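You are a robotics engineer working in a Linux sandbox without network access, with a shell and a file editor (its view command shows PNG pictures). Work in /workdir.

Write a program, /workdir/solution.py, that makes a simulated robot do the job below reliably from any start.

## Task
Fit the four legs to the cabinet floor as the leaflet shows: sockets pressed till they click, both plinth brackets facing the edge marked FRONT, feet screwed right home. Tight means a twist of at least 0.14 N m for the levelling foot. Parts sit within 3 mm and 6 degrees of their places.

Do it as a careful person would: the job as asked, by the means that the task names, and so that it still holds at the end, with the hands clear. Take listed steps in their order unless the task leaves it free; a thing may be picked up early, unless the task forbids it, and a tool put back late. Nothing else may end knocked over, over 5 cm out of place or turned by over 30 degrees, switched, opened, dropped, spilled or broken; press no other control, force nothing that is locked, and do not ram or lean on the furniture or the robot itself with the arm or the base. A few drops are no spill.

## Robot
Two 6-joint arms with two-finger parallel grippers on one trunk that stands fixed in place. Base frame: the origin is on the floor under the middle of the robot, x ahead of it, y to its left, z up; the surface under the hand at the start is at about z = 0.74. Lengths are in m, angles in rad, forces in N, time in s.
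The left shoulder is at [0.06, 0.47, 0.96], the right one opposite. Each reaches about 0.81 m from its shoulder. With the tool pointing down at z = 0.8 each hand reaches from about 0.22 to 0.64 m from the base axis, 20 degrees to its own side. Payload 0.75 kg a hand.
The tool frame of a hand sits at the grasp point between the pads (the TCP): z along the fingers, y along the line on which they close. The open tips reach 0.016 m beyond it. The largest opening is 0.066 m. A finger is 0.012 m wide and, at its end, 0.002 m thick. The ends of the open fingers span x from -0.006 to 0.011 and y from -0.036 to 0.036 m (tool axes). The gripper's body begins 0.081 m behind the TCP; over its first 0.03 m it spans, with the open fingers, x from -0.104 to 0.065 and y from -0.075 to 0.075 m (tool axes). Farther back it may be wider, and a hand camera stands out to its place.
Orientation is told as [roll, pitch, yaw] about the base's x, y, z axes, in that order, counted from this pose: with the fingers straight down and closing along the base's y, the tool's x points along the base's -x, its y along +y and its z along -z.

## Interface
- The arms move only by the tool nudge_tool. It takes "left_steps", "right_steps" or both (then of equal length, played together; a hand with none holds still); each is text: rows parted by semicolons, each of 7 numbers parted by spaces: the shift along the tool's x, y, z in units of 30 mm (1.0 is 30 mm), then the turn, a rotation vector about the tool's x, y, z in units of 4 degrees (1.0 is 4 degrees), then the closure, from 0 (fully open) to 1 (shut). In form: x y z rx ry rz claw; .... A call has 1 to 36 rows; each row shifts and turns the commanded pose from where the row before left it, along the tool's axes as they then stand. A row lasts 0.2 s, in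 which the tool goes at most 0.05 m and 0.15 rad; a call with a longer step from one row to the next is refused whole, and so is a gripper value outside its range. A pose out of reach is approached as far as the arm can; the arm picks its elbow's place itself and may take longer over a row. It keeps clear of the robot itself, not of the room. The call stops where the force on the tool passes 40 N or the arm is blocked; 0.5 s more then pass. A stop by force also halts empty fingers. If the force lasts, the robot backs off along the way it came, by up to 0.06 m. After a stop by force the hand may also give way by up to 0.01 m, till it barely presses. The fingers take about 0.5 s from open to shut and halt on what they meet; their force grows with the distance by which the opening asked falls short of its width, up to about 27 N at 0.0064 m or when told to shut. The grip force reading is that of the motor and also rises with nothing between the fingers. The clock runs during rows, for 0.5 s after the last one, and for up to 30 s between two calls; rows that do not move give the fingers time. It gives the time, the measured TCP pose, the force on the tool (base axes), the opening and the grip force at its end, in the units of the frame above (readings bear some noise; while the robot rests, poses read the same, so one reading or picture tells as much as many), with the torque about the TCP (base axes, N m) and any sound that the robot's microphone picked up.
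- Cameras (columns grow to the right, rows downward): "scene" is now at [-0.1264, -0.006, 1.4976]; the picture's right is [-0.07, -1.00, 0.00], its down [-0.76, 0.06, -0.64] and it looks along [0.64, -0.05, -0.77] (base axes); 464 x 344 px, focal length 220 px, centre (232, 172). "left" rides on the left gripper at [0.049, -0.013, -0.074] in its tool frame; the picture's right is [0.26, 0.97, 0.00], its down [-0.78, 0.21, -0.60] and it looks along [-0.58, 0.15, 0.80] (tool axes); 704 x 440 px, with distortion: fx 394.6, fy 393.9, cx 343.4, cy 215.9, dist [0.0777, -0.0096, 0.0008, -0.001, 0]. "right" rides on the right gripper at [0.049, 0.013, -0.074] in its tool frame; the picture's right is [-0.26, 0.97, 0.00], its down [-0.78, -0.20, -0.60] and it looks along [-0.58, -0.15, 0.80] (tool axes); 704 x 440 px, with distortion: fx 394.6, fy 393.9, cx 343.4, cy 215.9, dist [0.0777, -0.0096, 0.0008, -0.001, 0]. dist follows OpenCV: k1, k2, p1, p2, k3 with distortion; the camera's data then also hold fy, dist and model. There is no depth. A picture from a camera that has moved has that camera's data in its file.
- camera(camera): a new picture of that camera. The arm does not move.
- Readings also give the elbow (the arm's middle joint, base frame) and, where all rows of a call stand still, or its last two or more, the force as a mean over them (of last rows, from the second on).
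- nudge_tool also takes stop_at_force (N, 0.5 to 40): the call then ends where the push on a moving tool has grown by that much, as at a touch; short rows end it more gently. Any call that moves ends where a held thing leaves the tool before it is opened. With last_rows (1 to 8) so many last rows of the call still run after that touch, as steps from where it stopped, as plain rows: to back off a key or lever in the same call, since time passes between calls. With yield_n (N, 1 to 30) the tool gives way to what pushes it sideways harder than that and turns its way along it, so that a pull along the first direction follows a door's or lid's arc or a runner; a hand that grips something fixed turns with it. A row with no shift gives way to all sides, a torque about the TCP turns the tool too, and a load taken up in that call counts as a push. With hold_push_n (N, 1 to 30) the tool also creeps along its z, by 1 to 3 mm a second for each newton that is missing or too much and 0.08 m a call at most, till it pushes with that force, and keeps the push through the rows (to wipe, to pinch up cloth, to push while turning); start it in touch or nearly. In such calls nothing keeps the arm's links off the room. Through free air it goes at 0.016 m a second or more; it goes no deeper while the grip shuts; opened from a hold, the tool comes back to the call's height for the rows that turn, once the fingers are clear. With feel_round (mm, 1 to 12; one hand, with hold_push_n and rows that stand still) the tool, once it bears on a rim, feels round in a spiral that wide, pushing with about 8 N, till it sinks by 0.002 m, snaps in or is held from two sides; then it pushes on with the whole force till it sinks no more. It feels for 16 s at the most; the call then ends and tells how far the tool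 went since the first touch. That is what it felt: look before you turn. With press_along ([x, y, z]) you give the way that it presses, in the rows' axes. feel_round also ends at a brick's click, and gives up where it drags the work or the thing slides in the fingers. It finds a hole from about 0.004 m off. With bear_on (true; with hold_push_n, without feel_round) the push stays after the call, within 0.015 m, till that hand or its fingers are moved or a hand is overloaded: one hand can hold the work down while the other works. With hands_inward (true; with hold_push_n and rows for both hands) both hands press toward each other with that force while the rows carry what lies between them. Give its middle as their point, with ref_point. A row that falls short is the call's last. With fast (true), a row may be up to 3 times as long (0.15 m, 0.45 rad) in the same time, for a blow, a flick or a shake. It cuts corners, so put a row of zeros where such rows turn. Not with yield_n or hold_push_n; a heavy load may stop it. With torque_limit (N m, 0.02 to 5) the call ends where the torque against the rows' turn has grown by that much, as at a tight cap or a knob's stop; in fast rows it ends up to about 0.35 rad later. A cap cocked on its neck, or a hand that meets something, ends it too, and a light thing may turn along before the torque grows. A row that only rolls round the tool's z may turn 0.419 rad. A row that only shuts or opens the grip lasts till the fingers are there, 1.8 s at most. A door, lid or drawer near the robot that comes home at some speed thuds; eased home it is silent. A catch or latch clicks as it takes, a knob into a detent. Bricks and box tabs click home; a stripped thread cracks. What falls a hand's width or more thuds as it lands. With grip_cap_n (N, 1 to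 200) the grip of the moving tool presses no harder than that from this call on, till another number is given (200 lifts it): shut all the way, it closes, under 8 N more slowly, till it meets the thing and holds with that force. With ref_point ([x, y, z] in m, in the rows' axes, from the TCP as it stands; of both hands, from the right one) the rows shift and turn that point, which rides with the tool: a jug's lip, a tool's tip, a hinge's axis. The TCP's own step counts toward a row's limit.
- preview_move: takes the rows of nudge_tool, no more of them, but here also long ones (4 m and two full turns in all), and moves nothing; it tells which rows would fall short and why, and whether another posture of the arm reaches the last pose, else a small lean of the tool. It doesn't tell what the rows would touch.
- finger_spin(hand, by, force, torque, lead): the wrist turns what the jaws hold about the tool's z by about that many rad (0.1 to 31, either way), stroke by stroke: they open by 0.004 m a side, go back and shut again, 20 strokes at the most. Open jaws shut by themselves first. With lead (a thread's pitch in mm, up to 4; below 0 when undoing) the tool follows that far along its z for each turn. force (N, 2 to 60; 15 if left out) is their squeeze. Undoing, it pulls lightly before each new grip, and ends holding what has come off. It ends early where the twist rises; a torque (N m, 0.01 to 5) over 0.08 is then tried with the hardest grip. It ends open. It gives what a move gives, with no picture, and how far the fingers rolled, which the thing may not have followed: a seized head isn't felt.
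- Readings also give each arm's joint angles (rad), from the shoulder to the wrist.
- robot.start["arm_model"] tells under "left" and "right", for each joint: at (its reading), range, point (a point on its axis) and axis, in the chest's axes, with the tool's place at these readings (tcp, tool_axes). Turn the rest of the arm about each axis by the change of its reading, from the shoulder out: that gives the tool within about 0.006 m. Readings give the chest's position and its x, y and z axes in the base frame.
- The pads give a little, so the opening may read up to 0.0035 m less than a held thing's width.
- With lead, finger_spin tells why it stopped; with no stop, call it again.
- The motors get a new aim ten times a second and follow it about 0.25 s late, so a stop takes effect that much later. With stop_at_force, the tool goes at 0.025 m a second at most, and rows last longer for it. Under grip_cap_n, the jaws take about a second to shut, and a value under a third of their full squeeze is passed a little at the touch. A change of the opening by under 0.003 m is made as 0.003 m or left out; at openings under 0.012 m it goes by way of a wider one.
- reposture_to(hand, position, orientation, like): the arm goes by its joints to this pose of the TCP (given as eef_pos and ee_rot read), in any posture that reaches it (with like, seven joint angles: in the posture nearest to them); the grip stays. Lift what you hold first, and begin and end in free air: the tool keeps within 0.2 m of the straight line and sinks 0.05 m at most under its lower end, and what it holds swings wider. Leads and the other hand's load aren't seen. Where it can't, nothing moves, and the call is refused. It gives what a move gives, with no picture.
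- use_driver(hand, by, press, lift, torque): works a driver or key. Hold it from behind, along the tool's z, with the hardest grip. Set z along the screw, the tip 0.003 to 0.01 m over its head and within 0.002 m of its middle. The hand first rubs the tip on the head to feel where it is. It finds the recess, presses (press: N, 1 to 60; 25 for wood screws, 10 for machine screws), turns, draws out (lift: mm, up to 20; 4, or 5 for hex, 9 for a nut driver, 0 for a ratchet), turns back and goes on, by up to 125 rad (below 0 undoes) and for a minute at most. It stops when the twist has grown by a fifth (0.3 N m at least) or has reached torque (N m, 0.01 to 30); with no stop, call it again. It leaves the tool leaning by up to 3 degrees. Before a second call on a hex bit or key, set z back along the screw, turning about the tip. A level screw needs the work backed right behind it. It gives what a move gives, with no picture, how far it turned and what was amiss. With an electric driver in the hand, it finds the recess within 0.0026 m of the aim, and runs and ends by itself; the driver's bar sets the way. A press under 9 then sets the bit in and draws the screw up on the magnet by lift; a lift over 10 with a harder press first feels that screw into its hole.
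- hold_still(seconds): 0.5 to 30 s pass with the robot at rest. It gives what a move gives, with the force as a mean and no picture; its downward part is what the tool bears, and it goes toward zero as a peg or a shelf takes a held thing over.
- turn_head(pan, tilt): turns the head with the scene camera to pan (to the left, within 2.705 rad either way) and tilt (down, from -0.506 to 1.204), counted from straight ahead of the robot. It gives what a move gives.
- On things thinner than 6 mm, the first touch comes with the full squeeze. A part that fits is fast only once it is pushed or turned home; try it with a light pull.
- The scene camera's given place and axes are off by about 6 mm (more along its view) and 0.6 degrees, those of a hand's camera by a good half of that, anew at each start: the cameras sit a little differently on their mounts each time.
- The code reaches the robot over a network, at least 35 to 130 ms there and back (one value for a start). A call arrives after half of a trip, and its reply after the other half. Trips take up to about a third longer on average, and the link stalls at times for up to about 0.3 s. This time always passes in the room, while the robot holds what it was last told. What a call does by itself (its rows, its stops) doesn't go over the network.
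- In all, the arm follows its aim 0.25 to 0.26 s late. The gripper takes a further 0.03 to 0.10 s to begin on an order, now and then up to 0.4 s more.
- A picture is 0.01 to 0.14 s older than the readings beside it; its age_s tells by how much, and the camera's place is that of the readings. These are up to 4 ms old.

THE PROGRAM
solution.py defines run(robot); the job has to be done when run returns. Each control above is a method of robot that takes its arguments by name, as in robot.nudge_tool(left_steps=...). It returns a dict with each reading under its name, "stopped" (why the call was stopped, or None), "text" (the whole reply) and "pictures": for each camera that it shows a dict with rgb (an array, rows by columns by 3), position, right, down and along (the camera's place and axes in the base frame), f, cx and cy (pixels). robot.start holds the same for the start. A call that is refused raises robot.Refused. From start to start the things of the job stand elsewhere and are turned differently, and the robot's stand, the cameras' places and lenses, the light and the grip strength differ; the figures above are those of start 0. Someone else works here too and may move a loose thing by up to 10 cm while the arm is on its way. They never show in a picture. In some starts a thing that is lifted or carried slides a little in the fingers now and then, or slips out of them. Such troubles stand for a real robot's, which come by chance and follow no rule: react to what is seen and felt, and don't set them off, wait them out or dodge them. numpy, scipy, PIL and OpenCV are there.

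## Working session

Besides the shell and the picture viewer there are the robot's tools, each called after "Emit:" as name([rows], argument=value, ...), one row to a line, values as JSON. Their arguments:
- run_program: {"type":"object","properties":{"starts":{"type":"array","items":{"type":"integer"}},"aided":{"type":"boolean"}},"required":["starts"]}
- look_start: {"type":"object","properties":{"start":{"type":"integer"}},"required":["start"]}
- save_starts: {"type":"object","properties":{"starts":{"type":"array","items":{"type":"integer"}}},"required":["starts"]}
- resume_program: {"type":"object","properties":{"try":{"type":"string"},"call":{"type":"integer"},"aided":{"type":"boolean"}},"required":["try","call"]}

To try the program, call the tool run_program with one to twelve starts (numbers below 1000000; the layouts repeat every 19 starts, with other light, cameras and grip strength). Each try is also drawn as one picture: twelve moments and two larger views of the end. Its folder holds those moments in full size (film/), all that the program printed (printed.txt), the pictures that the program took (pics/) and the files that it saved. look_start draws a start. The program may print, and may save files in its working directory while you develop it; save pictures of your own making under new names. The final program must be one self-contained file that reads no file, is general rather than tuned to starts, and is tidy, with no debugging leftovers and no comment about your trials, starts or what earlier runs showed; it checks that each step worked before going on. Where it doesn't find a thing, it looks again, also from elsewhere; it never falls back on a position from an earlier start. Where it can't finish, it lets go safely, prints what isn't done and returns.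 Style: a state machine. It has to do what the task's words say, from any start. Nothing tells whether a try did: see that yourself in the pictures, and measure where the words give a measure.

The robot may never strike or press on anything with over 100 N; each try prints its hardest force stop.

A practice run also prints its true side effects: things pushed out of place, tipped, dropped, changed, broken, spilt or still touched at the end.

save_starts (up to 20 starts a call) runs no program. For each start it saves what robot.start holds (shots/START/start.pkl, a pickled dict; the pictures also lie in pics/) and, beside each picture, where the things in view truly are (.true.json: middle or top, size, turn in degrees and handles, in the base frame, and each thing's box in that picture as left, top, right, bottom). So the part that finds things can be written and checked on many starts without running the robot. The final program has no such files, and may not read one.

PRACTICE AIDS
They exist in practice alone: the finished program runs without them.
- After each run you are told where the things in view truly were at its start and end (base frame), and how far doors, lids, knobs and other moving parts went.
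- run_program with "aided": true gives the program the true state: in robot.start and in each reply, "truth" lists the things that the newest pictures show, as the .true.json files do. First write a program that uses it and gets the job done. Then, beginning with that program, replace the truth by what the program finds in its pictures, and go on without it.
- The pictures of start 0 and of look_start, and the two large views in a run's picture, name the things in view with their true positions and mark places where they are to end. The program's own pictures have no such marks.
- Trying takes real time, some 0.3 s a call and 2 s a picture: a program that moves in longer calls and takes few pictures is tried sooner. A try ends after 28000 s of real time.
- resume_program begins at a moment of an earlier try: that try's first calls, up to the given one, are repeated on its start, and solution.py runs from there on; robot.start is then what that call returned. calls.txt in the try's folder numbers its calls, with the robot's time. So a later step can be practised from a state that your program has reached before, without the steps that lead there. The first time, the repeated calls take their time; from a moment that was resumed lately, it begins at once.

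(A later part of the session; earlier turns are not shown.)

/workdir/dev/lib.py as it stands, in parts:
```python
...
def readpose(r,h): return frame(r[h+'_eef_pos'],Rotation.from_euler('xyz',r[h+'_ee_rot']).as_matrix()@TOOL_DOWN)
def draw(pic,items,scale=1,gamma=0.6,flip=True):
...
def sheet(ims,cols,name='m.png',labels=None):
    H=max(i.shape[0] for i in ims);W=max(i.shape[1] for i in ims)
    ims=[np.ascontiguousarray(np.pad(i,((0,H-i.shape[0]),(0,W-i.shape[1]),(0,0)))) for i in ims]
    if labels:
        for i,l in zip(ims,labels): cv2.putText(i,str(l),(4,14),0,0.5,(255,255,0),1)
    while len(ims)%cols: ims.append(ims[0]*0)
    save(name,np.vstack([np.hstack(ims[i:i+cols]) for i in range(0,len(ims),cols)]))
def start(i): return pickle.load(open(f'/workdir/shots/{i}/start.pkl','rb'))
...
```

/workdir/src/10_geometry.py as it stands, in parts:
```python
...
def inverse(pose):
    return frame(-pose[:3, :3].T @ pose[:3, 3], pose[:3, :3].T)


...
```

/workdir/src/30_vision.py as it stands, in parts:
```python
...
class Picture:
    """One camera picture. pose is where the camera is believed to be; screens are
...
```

View /workdir/tmp/m.png

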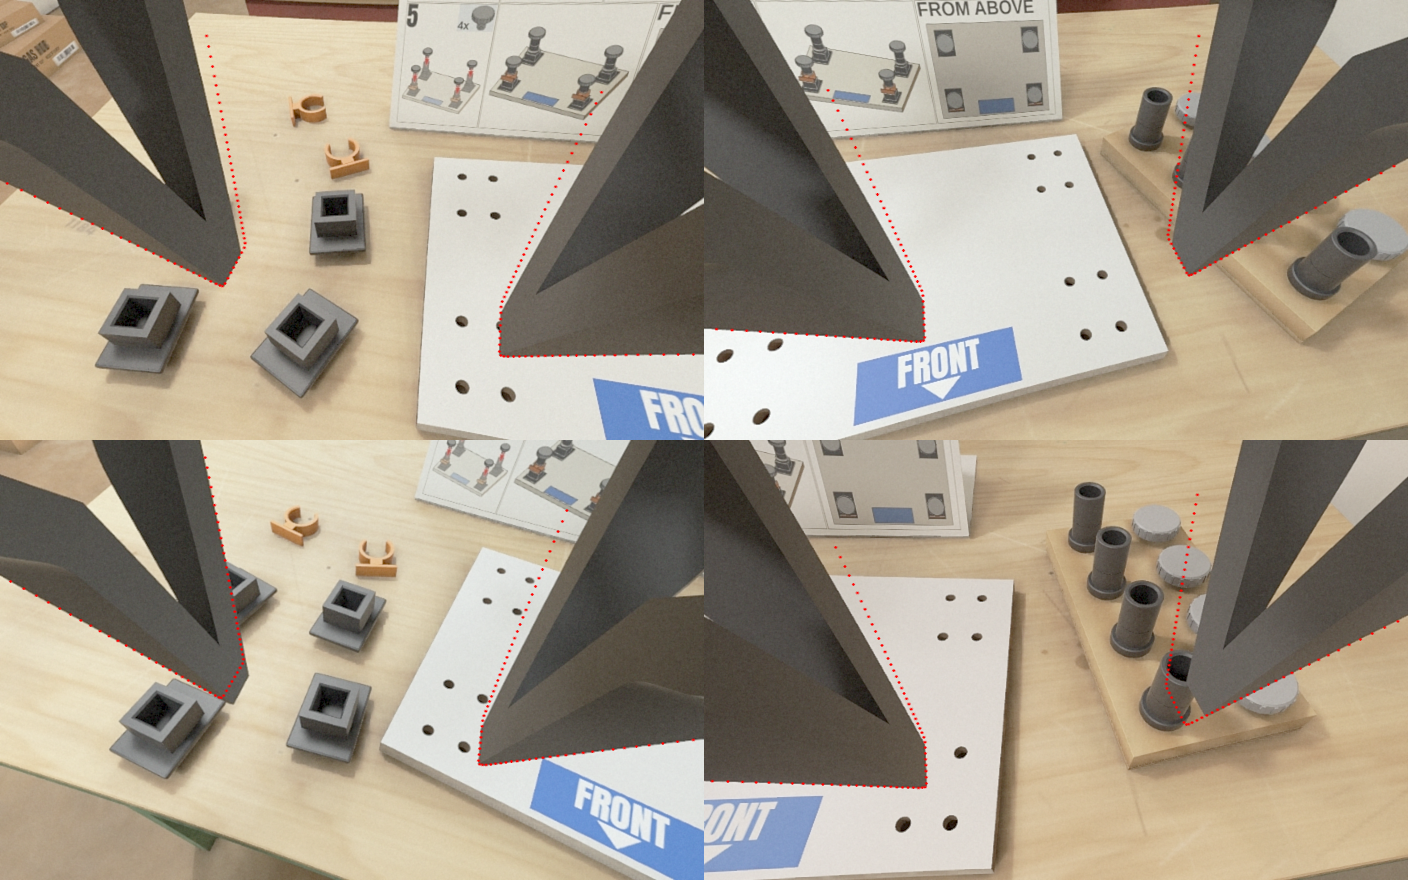

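```bash
cd /workdir; ls; ls src dev tmp runs; wc -l src/*.py dev/*.py; cat src/10_geometry.py
```

```text
dev
mont.py
pics
runs
shots
solution.py
src
start0
tmp
dev:
__pycache__
lib.py
old.py
u.py
x0.py

runs:
002_start1
003_start0
004_start0
005_start0
006_start1
007_start1
007_start10
007_start5
008_start1
009_start1

src:
10_geometry.py
20_shapes.py
30_vision.py

tmp:
a.py
all.png
b.py
c.py
caldata.pkl
f.py
m.png
m2.png
s0.png
   83 src/10_geometry.py
   83 src/20_shapes.py
  195 src/30_vision.py
   56 dev/lib.py
   40 dev/old.py
   30 dev/u.py
   30 dev/x0.py
  517 total
# ----------------------------------------------------------------------------
# Rigid-body helpers
# ----------------------------------------------------------------------------

DEG = np.pi / 180
UP = np.array([0.0, 0.0, 1.0])
TOOL_DOWN = np.diag([-1.0, 1.0, -1.0])


def unit(v):
    v = np.asarray(v, float)
    return v / np.maximum(np.linalg.norm(v, axis=-1, keepdims=True), 1e-12)


def wrap(angle, period=2 * np.pi):
    return (angle + period / 2) % period - period / 2


def exp_rot(vector):
    return cv2.Rodrigues(np.array(vector, float))[0]


def log_rot(matrix):
    return Rotation.from_matrix(matrix).as_rotvec()


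def frame(position=(0, 0, 0), rotation=None):
    pose = np.eye(4)
    pose[:3, 3] = position
    if rotation is not None:
        pose[:3, :3] = rotation
    return pose


def upright(x=0.0, y=0.0, z=0.0, yaw=0.0):
    return frame((x, y, z), exp_rot((0, 0, yaw)))


def inverse(pose):
    return frame(-pose[:3, :3].T @ pose[:3, 3], pose[:3, :3].T)


def moved(pose, points):
    return np.asarray(points, float) @ pose[:3, :3].T + pose[:3, 3]


def shifted(pose, offset):
    """The pose shifted along the axes it is given in."""
    return frame(pose[:3, 3] + offset, pose[:3, :3])


def nudged(pose, twist):
    """The pose shifted and turned along its own axes."""
    return pose @ frame(twist[:3], exp_rot(twist[3:]))


def gap(pose, other):
    """The twist that takes pose to other, in the axes of pose."""
    step = inverse(pose) @ other
    return np.r_[step[:3, 3], log_rot(step[:3, :3])]


def blend(pose, other, share):
    return nudged(pose, share * gap(pose, other))


def yaw_of(pose):
    return np.arctan2(pose[1, 0] - pose[0, 1], pose[0, 0] + pose[1, 1])


def lean_of(pose):
    return np.arccos(np.clip(pose[2, 2], -1, 1))


def levelled(pose, z=None):
    return upright(pose[0, 3], pose[1, 3], pose[2, 3] if z is None else z, yaw_of(pose))


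def spread(shift, height, lean, turn):
    """Standard deviations of a pose: sideways and up in mm, lean and turn in degrees."""
    return np.array([shift / 1e3, shift / 1e3, height / 1e3, lean * DEG, lean * DEG, turn * DEG])
```

```bash
cd /workdir; cat src/20_shapes.py; cat src/30_vision.py
```

```text
# ----------------------------------------------------------------------------
# Edge models of the parts
# ----------------------------------------------------------------------------

class Shape:
    """Sampled edges of a thing, and the convex solids that can hide them.

    An edge's side is +1 where the thing's own colour lies to the left of it, seen
    from above; otherwise the side is worked out from the silhouette."""

    def __init__(self, colour):
        self.colour = colour
        self.points, self.tangents, self.sides = [], [], []
        self.solids, self.barrels = [], []

    def edge(self, points, tangents, side=0):
        self.points.append(points)
        self.tangents.append(np.broadcast_to(unit(tangents), points.shape))
        self.sides.append(np.full(len(points), side))

    def line(self, a, b, count, side=0):
        a, b = np.array(a, float), np.array(b, float)
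        self.edge(a + np.outer((np.arange(count) + 0.5) / count, b - a), b - a, side)

    def arc(self, radius, z, count, centre=(0, 0), span=(0, 2 * np.pi), side=0):
        a = span[0] + (span[1] - span[0]) * (np.arange(count) + 0.5) / count
        self.edge(np.c_[centre[0] + radius * np.cos(a), centre[1] + radius * np.sin(a), np.full(count, z)],
                  np.c_[-np.sin(a), np.cos(a), np.zeros(count)], side)

    def rectangle(self, xs, ys, z, counts, side=0):
        corners = [(xs[0], ys[0], z), (xs[1], ys[0], z), (xs[1], ys[1], z), (xs[0], ys[1], z)]
        for i in range(4):
            self.line(corners[i], corners[(i + 1) % 4], counts[i % 2], side)

    def hull(self, corners):
        planes = np.unique(ConvexHull(corners).equations.round(7), axis=0)
        self.solids.append(planes)

    def prism(self, polygon, zs):
        self.hull([(x, y, z) for x, y in polygon for z in zs])

    def box(self, xs, ys, zs, counts):
        self.prism([(x, y) for x in xs for y in ys], zs)
        for z in zs:
            self.rectangle(xs, ys, z, counts)
        for x in xs:
            for y in ys:
                self.line((x, y, zs[0]), (x, y, zs[1]), counts[2])

    def cylinder(self, radius, zs, counts, centre=(0, 0), rims=(0, 1)):
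        a = np.arange(32) * np.pi / 16
        self.prism(np.c_[centre[0] + radius * np.cos(a), centre[1] + radius * np.sin(a)], zs)
        for i in rims:
            self.arc(radius, zs[i], counts[0], centre)
        self.barrels.append((np.array(centre, float), radius, zs, counts[1]))

    def samples(self, eye):
        """All edge samples, with the outlines of the cylinders as seen from the eye."""
        extra = Shape(self.colour)
        for centre, radius, zs, count in self.barrels:
            offset = eye[:2] - centre
            half = np.arccos(min(radius / np.linalg.norm(offset), 1.0))
            for a in np.arctan2(offset[1], offset[0]) + np.array([half, -half]):
                x, y = centre + radius * np.array([np.cos(a), np.sin(a)])
                extra.line((x, y, zs[0]), (x, y, zs[1]), count)
        return (np.vstack(self.points + extra.points), np.vstack(self.tangents + extra.tangents),
                np.concatenate(self.sides + extra.sides))

    def blocks(self, eye, points, length=1.0, margin=0.0):
        """Whether the sight lines from the eye to the points pass through the shape."""
        hit = np.zeros(len(points), bool)
        rays = points - eye
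        for planes in self.solids:
            depth = planes[:, :3] @ eye + planes[:, 3] - margin
            rate = rays @ planes[:, :3].T
            rate[np.abs(rate) < 1e-12] = 1e-12
            cross = -depth / rate
            enter = np.where(rate < 0, cross, 0.0).max(1)
            leave = np.where(rate > 0, cross, length).min(1)
            hit |= np.maximum(enter, 0) < np.minimum(leave, length)
        return hit


# ----------------------------------------------------------------------------
# Fitting the models to pictures
# ----------------------------------------------------------------------------

class Picture:
    """One camera picture. pose is where the camera is believed to be; screens are
    the shapes that stand in its view, as (shape, pose in the camera's frame, margin)."""

    def __init__(self, data):
        self.rgb = np.asarray(data["rgb"], np.float32)
        self.size = np.array(self.rgb.shape[1::-1])
        self.focal = np.array([data["f"], data.get("fy", data["f"])], float)
        self.centre = np.array([data["cx"], data["cy"]], float)
        self.dist = np.array(data.get("dist", np.zeros(5)), float)
        u, _, vt = np.linalg.svd(np.array([data["right"], data["down"], data["along"]], float).T)
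        self.pose = frame(data["position"], u @ vt)
        self.screens = []
        self.channels = {}

    def pixels(self, points):
        """Pixels of points given in the camera's frame."""
        xy = np.clip(points[..., :2] / np.maximum(points[..., 2:], 1e-4), -1.5, 1.5)
        x, y = xy[..., 0], xy[..., 1]
        k1, k2, p1, p2, k3 = self.dist
        r2 = x * x + y * y
        gain = 1 + r2 * (k1 + r2 * (k2 + r2 * k3))
        return np.stack([x * gain + 2 * p1 * x * y + p2 * (r2 + 2 * x * x),
                         y * gain + p1 * (r2 + 2 * y * y) + 2 * p2 * x * y], -1) * self.focal + self.centre

    def project(self, points):
        return self.pixels(moved(inverse(self.pose), points))

    def on_plane(self, pixels, z):
        """Where the sight lines of the pixels meet the level z."""
        matrix = np.array([[self.focal[0], 0, self.centre[0]], [0, self.focal[1], self.centre[1]], [0, 0, 1]])
        flat = cv2.undistortPoints(np.array(pixels, float).reshape(-1, 1, 2), matrix, self.dist)[:, 0]
        rays = np.c_[flat, np.ones(len(flat))] @ self.pose[:3, :3].T
        return self.pose[:3, 3] + rays * ((z - self.pose[2, 3]) / np.minimum(rays[:, 2], -1e-3))[:, None]

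    def inside(self, pixels, border=3):
        return np.all((pixels >= border) & (pixels < self.size - border), -1)

    def channel(self, colour):
        """The picture in values in which things of that colour are low."""
        if colour not in self.channels:
            rgb = cv2.GaussianBlur(self.rgb, (0, 0), 0.8)
            r, g, b = rgb.transpose(2, 0, 1)
            if colour == "black":
                layers = [np.log(rgb.mean(2) + 25)]
            elif colour == "white":
                layers = [-np.log(np.minimum(r, b) + 60)]
            elif colour == "orange":
                layers = [2.0 * np.log((g + 20) / (r + 20)), 0.4 * np.log(r + 25)]
            else:
                layers = [1.5 * np.log((r + 25) / (b + 25)), np.log(g + 25)]
            self.channels[colour] = [layer.astype(np.float32) for layer in layers]
        return self.channels[colour]

    def hidden(self, points):
        """Whether points in the camera's frame lie behind one of the screens."""
        hit = np.zeros(len(points), bool)
        for shape, pose, margin in self.screens:
            back = inverse(pose)
            hit |= shape.blocks(back[:3, 3], moved(back, points), margin=margin)
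        return hit


class Outline:
    """The visible edge samples of a shape at a pose in the camera's frame."""

    def __init__(self, picture, shape, pose):
        eye = inverse(pose)[:3, 3]
        points, tangents, sides = shape.samples(eye)
        index = np.flatnonzero(picture.inside(picture.pixels(moved(pose, points))) & (moved(pose, points)[:, 2] > 0.01))
        index = index[~shape.blocks(eye, points[index], margin=-0.0002)]
        index = index[~picture.hidden(moved(pose, points[index]))]
        points, tangents, sides = points[index], tangents[index], sides[index].astype(float)
        sight = points - eye
        left = unit(np.cross(tangents, sight)) * np.linalg.norm(sight, axis=1, keepdims=True) * 2 / picture.focal[0]
        covered = [shape.blocks(eye, points + way * left, length=9.0).astype(float) for way in (1, -1)]
        self.sides = np.where(sides != 0, sides, covered[0] - covered[1])
        self.index, self.points = index, points
        self.pixels = picture.pixels(moved(pose, points))
        self.along = unit(picture.pixels(moved(pose, points + 1e-4 * tangents)) - self.pixels)
        self.normals = np.c_[self.along[:, 1], -self.along[:, 0]]


def edge_strength(picture, colour, outline, reach):
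    """How much of an edge there is at each whole step across each sample, from -reach to reach."""
    steps = np.arange(-reach - 2, reach + 3, dtype=np.float32)
    grid = (outline.pixels[:, None, None] + outline.normals[:, None, None] * steps[:, None]
            + outline.along[:, None, None] * np.array([-1.5, 0, 1.5])[:, None, None]).astype(np.float32)
    grid = grid.reshape(-1, len(steps), 2)
    slopes = []
    for layer in picture.channel(colour):
        profile = cv2.remap(layer, grid, None, cv2.INTER_LINEAR, borderMode=cv2.BORDER_REPLICATE)
        profile = profile.reshape(-1, 3, len(steps)).mean(1)
        slopes.append((profile[:, 2:] - profile[:, :-2]) / 2)
    strength = np.sqrt(sum(slope ** 2 for slope in slopes))
    if colour != "grey":
        strength[slopes[0] * outline.sides[:, None] > 0] = 0
    return strength


def find_edges(picture, colour, outline, reach):
    """For each sample the offset to the likeliest edge across it, and that edge's weight."""
    strength = edge_strength(picture, colour, outline, reach)
    before, here, after = strength[:, :-2], strength[:, 1:-1], strength[:, 2:]
    steps = np.arange(-reach, reach + 1)
    merit = np.where((here >= before) & (here > after), here / (here + 0.04), 0) * np.exp(-0.5 * (steps / (0.8 * reach)) ** 2)
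    pick = (np.arange(len(here)), merit.argmax(1))
    bend = np.minimum(before[pick] - 2 * here[pick] + after[pick], -1e-9)
    offsets = steps[pick[1]] + np.clip(0.5 * (before[pick] - after[pick]) / bend, -0.5, 0.5)
    return offsets, np.where(merit[pick] > 0, np.clip((here[pick] - 0.012) / 0.03, 0, 1), 0)


class Fit:
    """A fitted pose in the camera's frame. match is the share of the sure edges that were
    found, support their number, and information what the picture alone tells of the pose."""

    def __init__(self, pose, match=0.0, support=0.0, information=np.zeros((6, 6))):
        self.pose, self.match, self.support, self.information = pose, match, support, information


def pose_slopes(picture, pose, points, normals):
    """Pixels of the points, and how they move across their edges with a twist of the pose."""
    pixels = picture.pixels(moved(pose, points))
    step = 1e-5
    rate = np.stack([np.sum((picture.pixels(moved(pose, points + step * axis)) - pixels) * normals, 1)
                     for axis in np.eye(3)], 1) / step
    return pixels, np.c_[rate, np.cross(points, rate)]


def refine(picture, shape, pose, sigma, prior=None, reaches=(8, 5, 3, 2)):
    """Pulls a pose in the camera's frame onto the picture's edges, held loosely to the prior."""
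    prior = pose if prior is None else prior
    for reach in reaches:
        outline = Outline(picture, shape, pose)
        if len(outline.points) < 8:
            return Fit(pose)
        offsets, weights = find_edges(picture, shape.colour, outline, reach)
        targets = outline.pixels + outline.normals * offsets[:, None]
        for width in (0.7 * reach, 0.45 * reach, 0.3 * reach):
            pixels, slopes = pose_slopes(picture, pose, outline.points, outline.normals)
            misses = np.sum((targets - pixels) * outline.normals, 1)
            trust = weights / (1 + (misses / max(width, 0.8)) ** 2) ** 2 / max(width, 0.8) ** 2
            information = slopes.T @ (slopes * trust[:, None])
            pull = slopes.T @ (trust * misses) - gap(prior, pose) / sigma ** 2
            pose = nudged(pose, np.linalg.solve(information + np.diag(sigma ** -2.0), pull))
    hits = weights * np.exp(-0.5 * (misses / 1.2) ** 2)
    sure = outline.sides != 0
    return Fit(pose, hits[sure].sum() / max(sure.sum(), 1), hits.sum(), information)


def slide(picture, shape, pose, reach, count=2):
    """The best few shifts in pixels of the shape's outline over the picture, as (merit, pose)."""
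    outline = Outline(picture, shape, pose)
    if len(outline.points) < 8:
        return []
    key = (shape.colour, "slopes")
    if key not in picture.channels:
        soft = [cv2.GaussianBlur(layer, (0, 0), 1.5) for layer in picture.channel(shape.colour)]
        picture.channels[key] = np.array([np.gradient(layer)[::-1] for layer in soft]).transpose(2, 3, 0, 1)
    steps = np.arange(-reach, reach + 1, 2)
    shifts = np.stack(np.meshgrid(steps, steps), -1).reshape(-1, 2)
    keep = slice(None, None, 1 + len(outline.points) // 160)
    at = np.clip(np.rint(outline.pixels[keep]).astype(int)[:, None] + shifts, 0, picture.size - 1)
    slopes = np.einsum("nsck,nk->nsc", picture.channels[key][at[..., 1], at[..., 0]], outline.normals[keep])
    strength = np.linalg.norm(slopes, axis=2)
    if shape.colour != "grey":
        strength[slopes[..., 0] * outline.sides[keep, None] > 0] = 0
    merit = (strength / (strength + 0.03)).mean(0) * (1 - 0.1 * np.sum(shifts ** 2, 1) / reach ** 2)
    middle = moved(pose, outline.points).mean(0)
    found = []
    for _ in range(count):
        best = merit.argmax()
        found.append((merit[best], shifted(pose, np.r_[shifts[best] / picture.focal * middle[2], 0])))
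        merit[np.abs(shifts - shifts[best]).max(1) <= 8] = -1
    return found


def locate(picture, shape, pose, sigma, reach=0, yaws=(0.0,), tries=3):
    """Searches round a pose in the camera's frame, then refines the likeliest finds."""
    starts = [(np.inf, pose)] if len(yaws) == 1 else []
    if reach:
        for yaw in yaws:
            starts += slide(picture, shape, pose @ upright(yaw=yaw), reach)
    starts.sort(key=lambda start: -start[0])
    fits = [Fit(pose)]
    for _, start in starts[:tries]:
        prior = pose @ upright(yaw=yaw_of(inverse(pose) @ start)) if len(yaws) > 1 else pose
        fits.append(refine(picture, shape, start, sigma, prior))
    return max(fits, key=lambda fit: fit.match * fit.support)
```

```bash
cd /workdir; cat dev/lib.py; cat dev/old.py; cat dev/x0.py; cat tmp/f.py; cat solution.py
```

```text
import glob, os, sys, pickle, json, time
import numpy as np, cv2
from scipy.spatial import ConvexHull
from scipy.spatial.transform import Rotation
from scipy.optimize import least_squares
np.set_printoptions(precision=4,suppress=True,linewidth=170)
for _f in sorted(glob.glob('/workdir/src/[0-9]*.py')):
    exec(compile(open(_f).read(),_f,'exec'),globals())
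def save(n,rgb): cv2.imwrite('/workdir/tmp/'+n,np.ascontiguousarray(rgb[...,::-1]))
def readpose(r,h): return frame(r[h+'_eef_pos'],Rotation.from_euler('xyz',r[h+'_ee_rot']).as_matrix()@TOOL_DOWN)
def draw(pic,items,scale=1,gamma=0.6,flip=True):
    im=(255*(pic.rgb/255.)**gamma).astype(np.uint8)
    im=cv2.resize(im,None,fx=scale,fy=scale,interpolation=cv2.INTER_CUBIC)
    for shape,pose,*col in items:
        o=Outline(pic,shape,pose)
        for p,s in zip(o.pixels,o.sides):
            q=(p+0.5)*scale-0.5
            cv2.circle(im,(int(q[0]*16),int(q[1]*16)),int(12*max(1,scale/2)),col[0] if col else ((255,0,0) if s else (0,255,255)),-1,cv2.LINE_AA,4)
    return np.ascontiguousarray(im[::-1,::-1]) if flip else im
def sheet(ims,cols,name='m.png',labels=None):
    H=max(i.shape[0] for i in ims);W=max(i.shape[1] for i in ims)
    ims=[np.ascontiguousarray(np.pad(i,((0,H-i.shape[0]),(0,W-i.shape[1]),(0,0)))) for i in ims]
    if labels:
        for i,l in zip(ims,labels): cv2.putText(i,str(l),(4,14),0,0.5,(255,255,0),1)
    while len(ims)%cols: ims.append(ims[0]*0)
    save(name,np.vstack([np.hstack(ims[i:i+cols]) for i in range(0,len(ims),cols)]))
def start(i): return pickle.load(open(f'/workdir/shots/{i}/start.pkl','rb'))
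def truth(i):
    th={}
    for c in ['scene','left','right']:
        for t in json.load(open(f'/workdir/shots/{i}/pics/000_{c}.true.json'))['things']:
            th[(t['name'],tuple(t['centre']))]=t
    return list(th.values())
def calibrate(build,params,free,views,sigma,iters=4,reach=3,pri=0.003):
    """views: list of [picture, pose]; fits the free params of build(params) with a pose per view."""
    params=dict(params); p0=dict(params)
    for it in range(iters):
        shape=build(**params); alt=[build(**{**params,k:params[k]+1e-5}) for k in free]
        H=np.eye(len(free))/pri**2; g=np.array([p0[k]-params[k] for k in free])/pri**2; rs=[]
        for v in views:
            pic=v[0]; f=refine(pic,shape,v[1],sigma,reaches=(5,3,2) if it==0 else (3,2)); v[1]=pose=f.pose
            o=Outline(pic,shape,pose)
            if len(o.points)<8: continue
            off,w=find_edges(pic,shape.colour,o,reach)
            px,J=pose_slopes(pic,pose,o.points,o.normals)
            eye=inverse(pose)[:3,3]
            A=np.stack([np.sum((pic.pixels(moved(pose,a.samples(eye)[0][o.index]))-px)*o.normals,1)/1e-5 for a in alt],1)
            w=w/(1+(off/(0.5*reach))**2)**2
            Hjj=J.T@(J*w[:,None])+np.diag(sigma**-2.); Hja=J.T@(A*w[:,None])
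            H+=A.T@(A*w[:,None])-Hja.T@np.linalg.solve(Hjj,Hja); g+=A.T@(w*off)-Hja.T@np.linalg.solve(Hjj,J.T@(w*off))
            rs.append(np.sqrt((w*off**2).sum()/w.sum()))
        d=np.linalg.solve(H,g)
        for k,x in zip(free,d): params[k]+=x
    sd=np.sqrt(np.diag(np.linalg.inv(H)))
    print('rms %.2f'%np.mean(rs),' '.join('%s=%.2f(%.2f)'%(k,params[k]*1e3,s*1e3) for k,s in zip(free,sd)))
    return params
from lib import *
def board0(lx=0.085,ly=0.135,hx=0.026,hy=0.016,hr=0.0047,W=0.182,Dp=0.14,l0=-0.134,l1=-0.0895,lw=0.0597):
    s=Shape('white')
    s.rectangle((-Dp,Dp),(-W,W),0,(40,50),1)
    s.rectangle((l0,l1),(-lw,lw),0,(8,20),-1)
    for a in (1,-1):
        for b in (1,-1):
            for c in (1,-1):
                for d in (1,-1): s.arc(hr,0,12,(a*lx+c*hx,b*ly+d*hy),side=-1)
    return s
def finger0():
    s=Shape('black')
    s.hull([(x,y,0.016) for x in (-0.006,0.006) for y in (0,0.002)]+[(x,y,-0.06) for x in (-0.028,0.03) for y in (0,0.03)])
    return s
class Kin:
    def __init__(s,m):
        J=[0,1,3,4,5,6]
        s.at=np.array(m['at'])[J]; s.pt=np.array(m['point'])[J]+[0,0,0.96]; s.ax=unit(np.array(m['axis'])[J])
        R=np.array(m['tool_axes']).T; u,_,vt=np.linalg.svd(R)
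        s.T=frame(np.array(m['tcp'])+[0,0,0.96],u@vt)
    def fk(s,q,all=False):
        T=np.eye(4); P=[];A=[]
        for j in range(6):
            P.append(moved(T,s.pt[j]));A.append(T[:3,:3]@s.ax[j])
            R=exp_rot(s.ax[j]*(q[j]-s.at[j])); T=T@frame(s.pt[j]-R@s.pt[j],R)
        return (T@s.T,np.array(P),np.array(A)) if all else T@s.T
    def jac(s,q):
        T,P,A=s.fk(q,True); return np.vstack([np.cross(A,T[:3,3]-P).T,A.T])
def q_of(r,h): return np.array(r[h+'_joint angles'])[[0,1,3,4,5,6]]
def fingers0(o=0.033,tx0=-0.006,tx1=0.006,tz=0.016,fx=-0.022,nx=0.02,ny=0.015,th=0.002,g=0.0):
    s=Shape('black')
    for w in (1,-1):
        y=w*(o+g)
        zb=-0.035
        s.hull([(x,y+w*d,tz) for x in (tx0,tx1) for d in (0,th)]+[(fx,y,zb),(nx,y,zb),(nx,y+w*ny,zb),(fx,y+w*ny,zb)])
        s.line((tx0,y,tz),(tx1,y,tz),8)
        s.line((tx0,y,tz),(fx,y,zb),30)
        s.line((tx1,y+w*th,tz),(nx,y+w*ny,zb),30)
        s.line((tx1,y,tz),(tx1,y+w*th,tz),2)
    return s
import numpy as np, time, os, sys, pickle
from scipy.spatial.transform import Rotation as Rot
np.set_printoptions(precision=4,suppress=True,linewidth=160)
R0=np.diag([-1.,1.,-1.])
def rot(e): return Rot.from_euler('xyz',e).as_matrix()@R0
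def pose(r,h): return np.array(r[h+'_eef_pos']), rot(r[h+'_ee_rot'])
def rows(p0,Ra,p1,Rb,claw,step=0.03,ang=0.12):
    rv=Rot.from_matrix(Ra.T@Rb).as_rotvec()
    n=int(max(1,np.ceil(np.linalg.norm(p1-p0)/step),np.ceil(np.linalg.norm(rv)/ang)))
    out=[];R=Ra
    for i in range(n):
        d=R.T@(p1-p0)/n/0.03
        out.append(' '.join('%.4f'%v for v in [*d,*(np.degrees(rv)/n/4),claw]))
        R=R@Rot.from_rotvec(rv/n).as_matrix()
    return ';'.join(out)
class X:
    def __init__(s,robot): s.robot=robot; s.r=robot.start; s.claw={'left':0,'right':0}; s.log=[]
    def go(s,h,p,e,claw=None,quiet=False,step=0.03,**kw):
        if claw is not None: s.claw[h]=claw
        p0,Ra=pose(s.r,h)
        R=rot(e) if np.ndim(e)==1 else e
        s.r=r=s.robot.nudge_tool(**{h+'_steps':rows(p0,Ra,np.array(p),R,s.claw[h],step)},**kw)
        if not quiet: print('go',h,np.array(p),'->',r[h+'_eef_pos'],r[h+'_ee_rot'],r[h+'_wrist_force'],r[h+'_opening'],r['time_s'],r['stopped'])
    def raw(s,h,txt,**kw):
        s.r=r=s.robot.nudge_tool(**{h+'_steps':txt},**kw)
        print('raw',h,txt[:40],'->',r[h+'_eef_pos'],r[h+'_ee_rot'],r[h+'_wrist_force'],r[h+'_opening'],r['time_s'],r['stopped'])
    def pic(s,h):
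        c=s.robot.camera(camera=h)
        s.log.append(dict(h=h,pic=c['pictures'][h],r={k:v for k,v in s.r.items() if k not in('pictures','text')},truth=c.get('truth')))
        pickle.dump(s.log,open('log.pkl','wb'))
import sys; sys.path.insert(0,'dev')
from old import *
P=dict(tx0=-0.006,tx1=0.006,tz=0.016,fx=-0.021,nx=0.02,ny=0.016,th=0.002)
views=[]
S=fingers0(**P)
res=[]
for i in range(19):
    st=start(i)
    for h in ('left','right'):
        pic=Picture(st['pictures'][h]); m=inverse(pic.pose)@readpose(st,h)
        f=locate(pic,S,m,spread(4,4,0.5,0.5),reach=24); views.append([pic,f.pose,m,h])
for rep in range(3):
    P=calibrate(fingers0,P,['tx0','tx1','fx','nx','ny','th'],views,spread(4,4,0.5,0.5),pri=0.002)
    S=fingers0(**P); E=[]
    for v in views:
        f=refine(v[0],S,v[1],spread(4,4,0.5,0.5),prior=v[2]); v[1]=f.pose; e=gap(v[2],f.pose); E.append(np.r_[e[:3]*1e3,e[3:]/DEG,f.match])
    E=np.array(E); print(E[::2].mean(0),E[1::2].mean(0),'\n',E.std(0),E[:,6].min())
sheet([draw(v[0],[(S,v[1])],1) for v in views[:4]],2)
import sys; sys.path.insert(0,'/workdir/dev')
from old import *
def row(a,b,claw=1,n=1):
    out=[];c=a
    for i in range(n):
        d=blend(a,b,(i+1)/n); g=gap(c,d); c=d
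        out.append(' '.join('%.6f'%v for v in [*(g[:3]/0.03),*(g[3:]/DEG/4),claw]))
    return ';'.join(out+['0 0 0 0 0 0 %g'%claw]*3)
def run(robot):
    h='left'; k=Kin(robot.start['arm_model'][h]); log=[]
    def ik(T,q):
        for i in range(20):
            C=k.fk(q); e=np.r_[T[:3,3]-C[:3,3],log_rot(T[:3,:3]@C[:3,:3].T)]
            q=q+np.linalg.solve(k.jac(q),e)*(0.5 if i<5 else 1)
        return q
    def rec(tag,r,qc):
        q=ik(readpose(r,h),q_of(r,h)); F=np.r_[r[h+'_wrist_force'],r[h+'_ft_torque']]; tau=k.jac(q).T@F
        log.append((tag,r['time_s'],qc.copy(),q,tau,F,readpose(r,h),r['stopped']))
    robot.nudge_tool(left_steps='0 0 0 0 0 0 1')
    for p in ([0.36,0.14,0.79],[0.52,0.12,0.80]):
        T=frame(p,TOOL_DOWN); q0=ik(T,q_of(robot.start,h))
        r=robot.reposture_to(hand=h,position=np.add(p,[0,0,0.05]).tolist(),orientation=[0,0,0])
        C=shifted(T,[0,0,0.05])
        zc=-0.035
        for d in [(0,0,0),(0,0,-0.02),(0,0,-0.03),(0,0,zc-0.01),(0,0,zc-0.02),(0,0,zc-0.03),(0,0,zc-0.045),(0.01,0,zc-0.045),(-0.01,0,zc-0.045),(0,0.012,zc-0.045),(0,-0.012,zc-0.045),(0,0,zc-0.06),(0,0,zc-0.03),(0,0,zc-0.01),(0,0,0),(0,0,0.05)]:
            N=shifted(T,d)
            r=robot.nudge_tool(left_steps=row(C,N,1,4)); C=N; rec(str(d),r,ik(C,q0))
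    pickle.dump(log,open('log.pkl','wb'))
```

```bash
cd /workdir; cat mont.py; python3 - <<'E'
import sys; sys.path.insert(0,'dev')
from lib import *
L=pickle.load(open('runs/005_start0/log.pkl','rb'))
print(len(L))
ims=[cv2.resize((255*(np.asarray(e['pic']['rgb'])/255.)**0.6).astype(np.uint8)[::-1,::-1],None,fx=0.45,fy=0.45,interpolation=cv2.INTER_AREA) for e in L]
sheet(ims,6,labels=['%d %s'%(i,e['h']) for i,e in enumerate(L)])
E
```

```text
import sys,cv2,numpy as np
# usage: mont.py out cols scale flip files...
out,cols,sc,flip=sys.argv[1],int(sys.argv[2]),float(sys.argv[3]),int(sys.argv[4])
ims=[]
for f in sys.argv[5:]:
    im=cv2.imread(f)
    if flip: im=im[::-1,::-1]
    im=cv2.resize(im,None,fx=sc,fy=sc,interpolation=cv2.INTER_CUBIC if sc>1 else cv2.INTER_AREA)
    cv2.putText(im,f.split('/')[-1][:-4],(4,14),0,0.5,(0,255,255),1)
    ims.append(im)
H=max(i.shape[0] for i in ims);W=max(i.shape[1] for i in ims)
ims=[np.pad(i,((0,H-i.shape[0]),(0,W-i.shape[1]),(0,0))) for i in ims]
while len(ims)%cols: ims.append(ims[0]*0)
cv2.imwrite(out,np.vstack([np.hstack(ims[i:i+cols]) for i in range(0,len(ims),cols)]))
37
```

View /workdir/tmp/m.png

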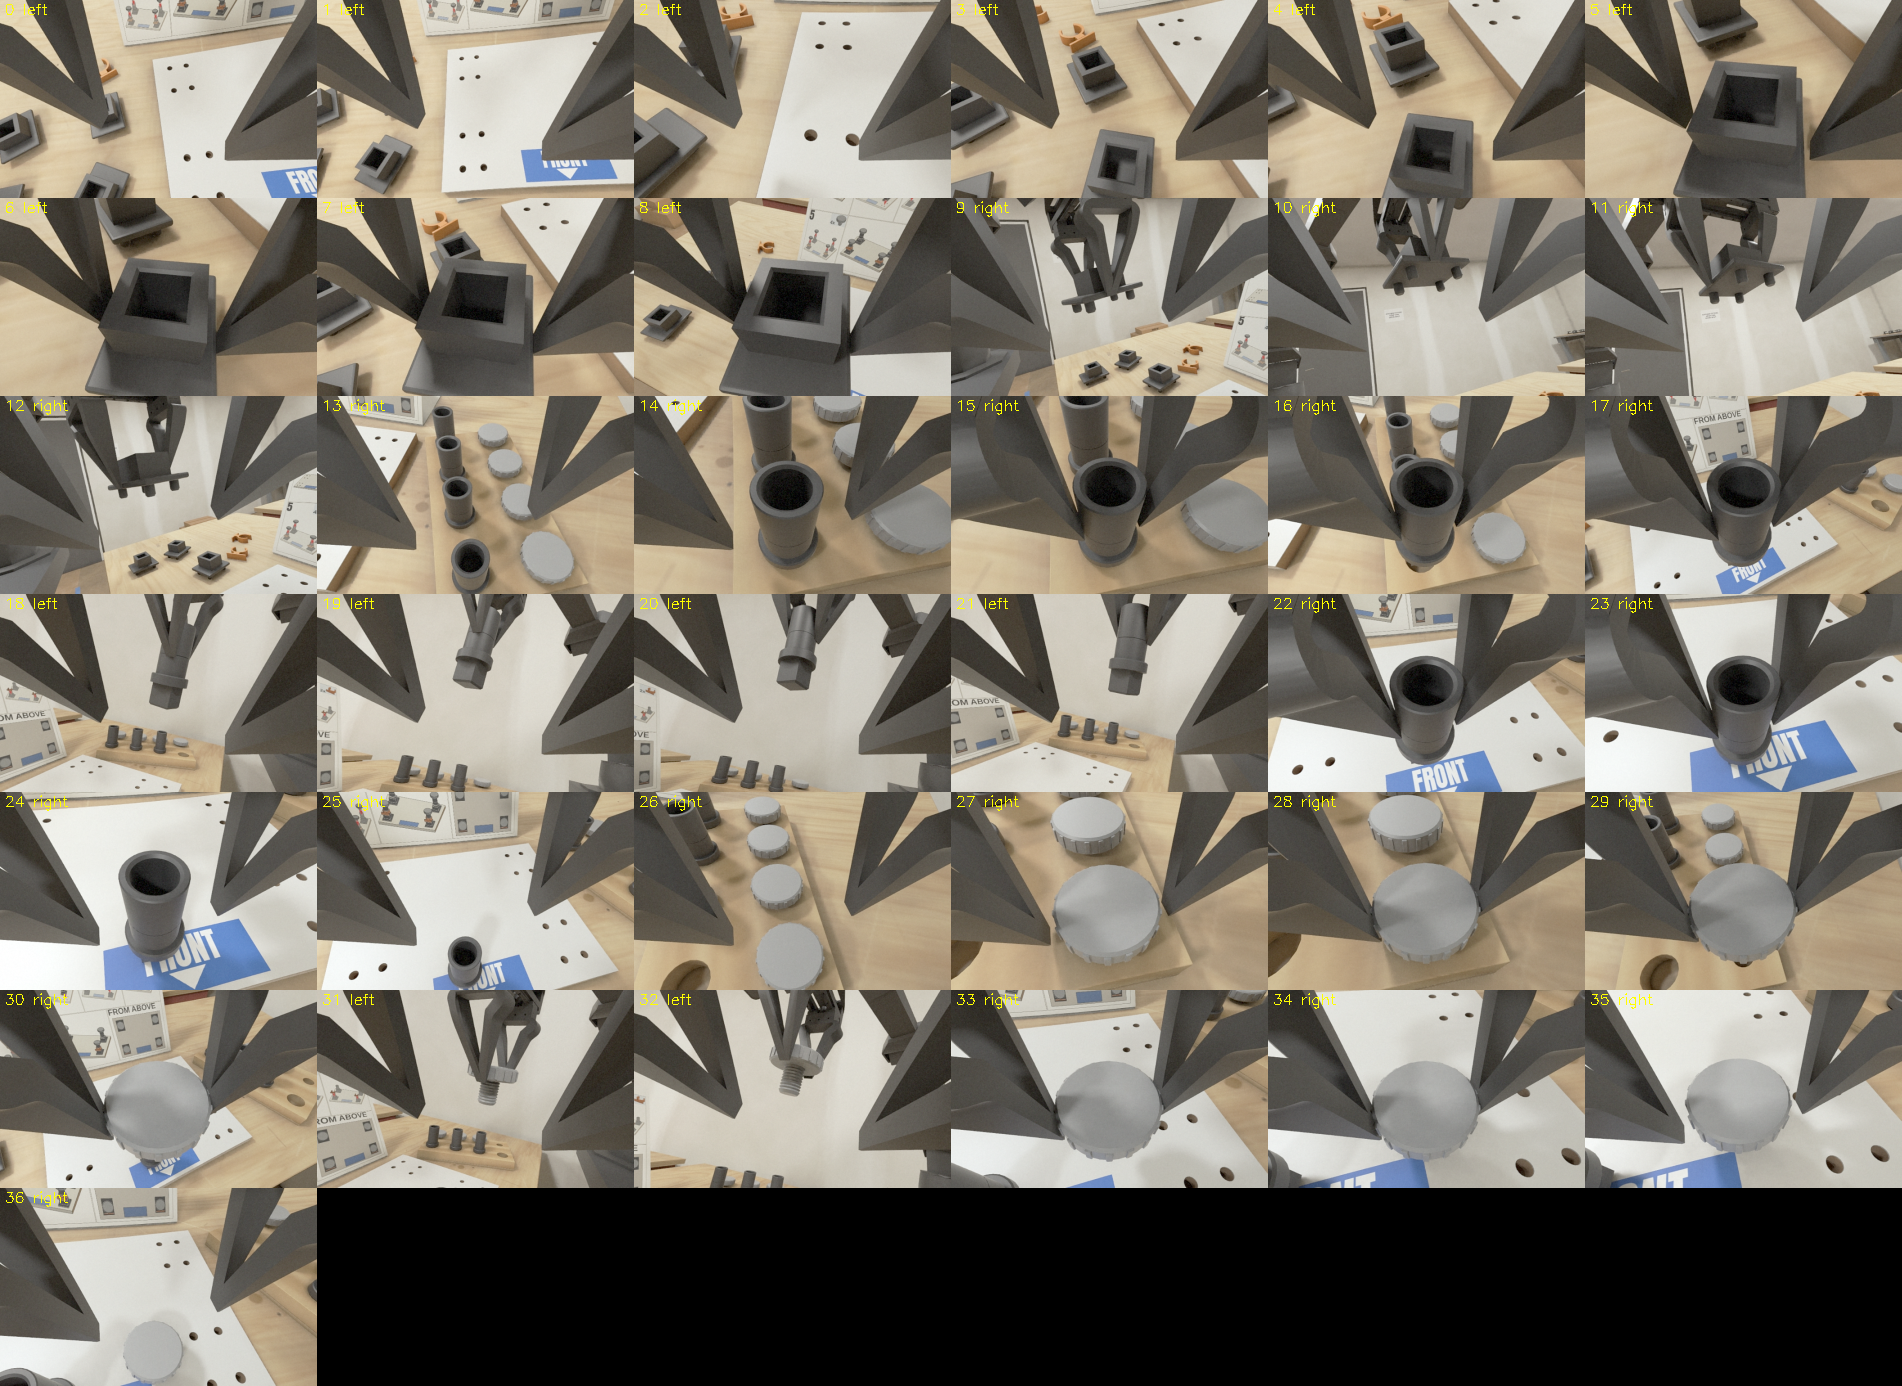

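View /workdir/start0/pics/000_scene.png

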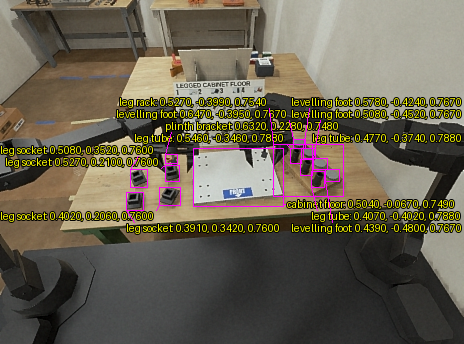

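```bash
cd /workdir; cat > tmp/f2.py <<'E'
import sys; sys.path.insert(0,'dev')
from old import *
# mean image of the fingers over all starts is blurred by mount error; look at single ones
ims=[]
for i,h in ((0,'left'),(0,'right')):
    st=start(i); pic=Picture(st['pictures'][h]); m=inverse(pic.pose)@readpose(st,h)
    print(inverse(m))
    im=draw(pic,[],2,0.5)
    ims.append(im)
sheet(ims,1)
E
python3 tmp/f2.py
```

```text
[[ 0.2552 -0.7751 -0.578   0.048 ]
 [ 0.9669  0.2046  0.1526 -0.0134]
 [-0.     -0.5978  0.8017 -0.0733]
 [ 0.      0.      0.      1.    ]]
[[-0.2565 -0.7745 -0.5783  0.0483]
 [ 0.9666 -0.2054 -0.1536  0.0116]
 [ 0.0001 -0.5983  0.8013 -0.074 ]
 [ 0.      0.      0.      1.    ]]
```

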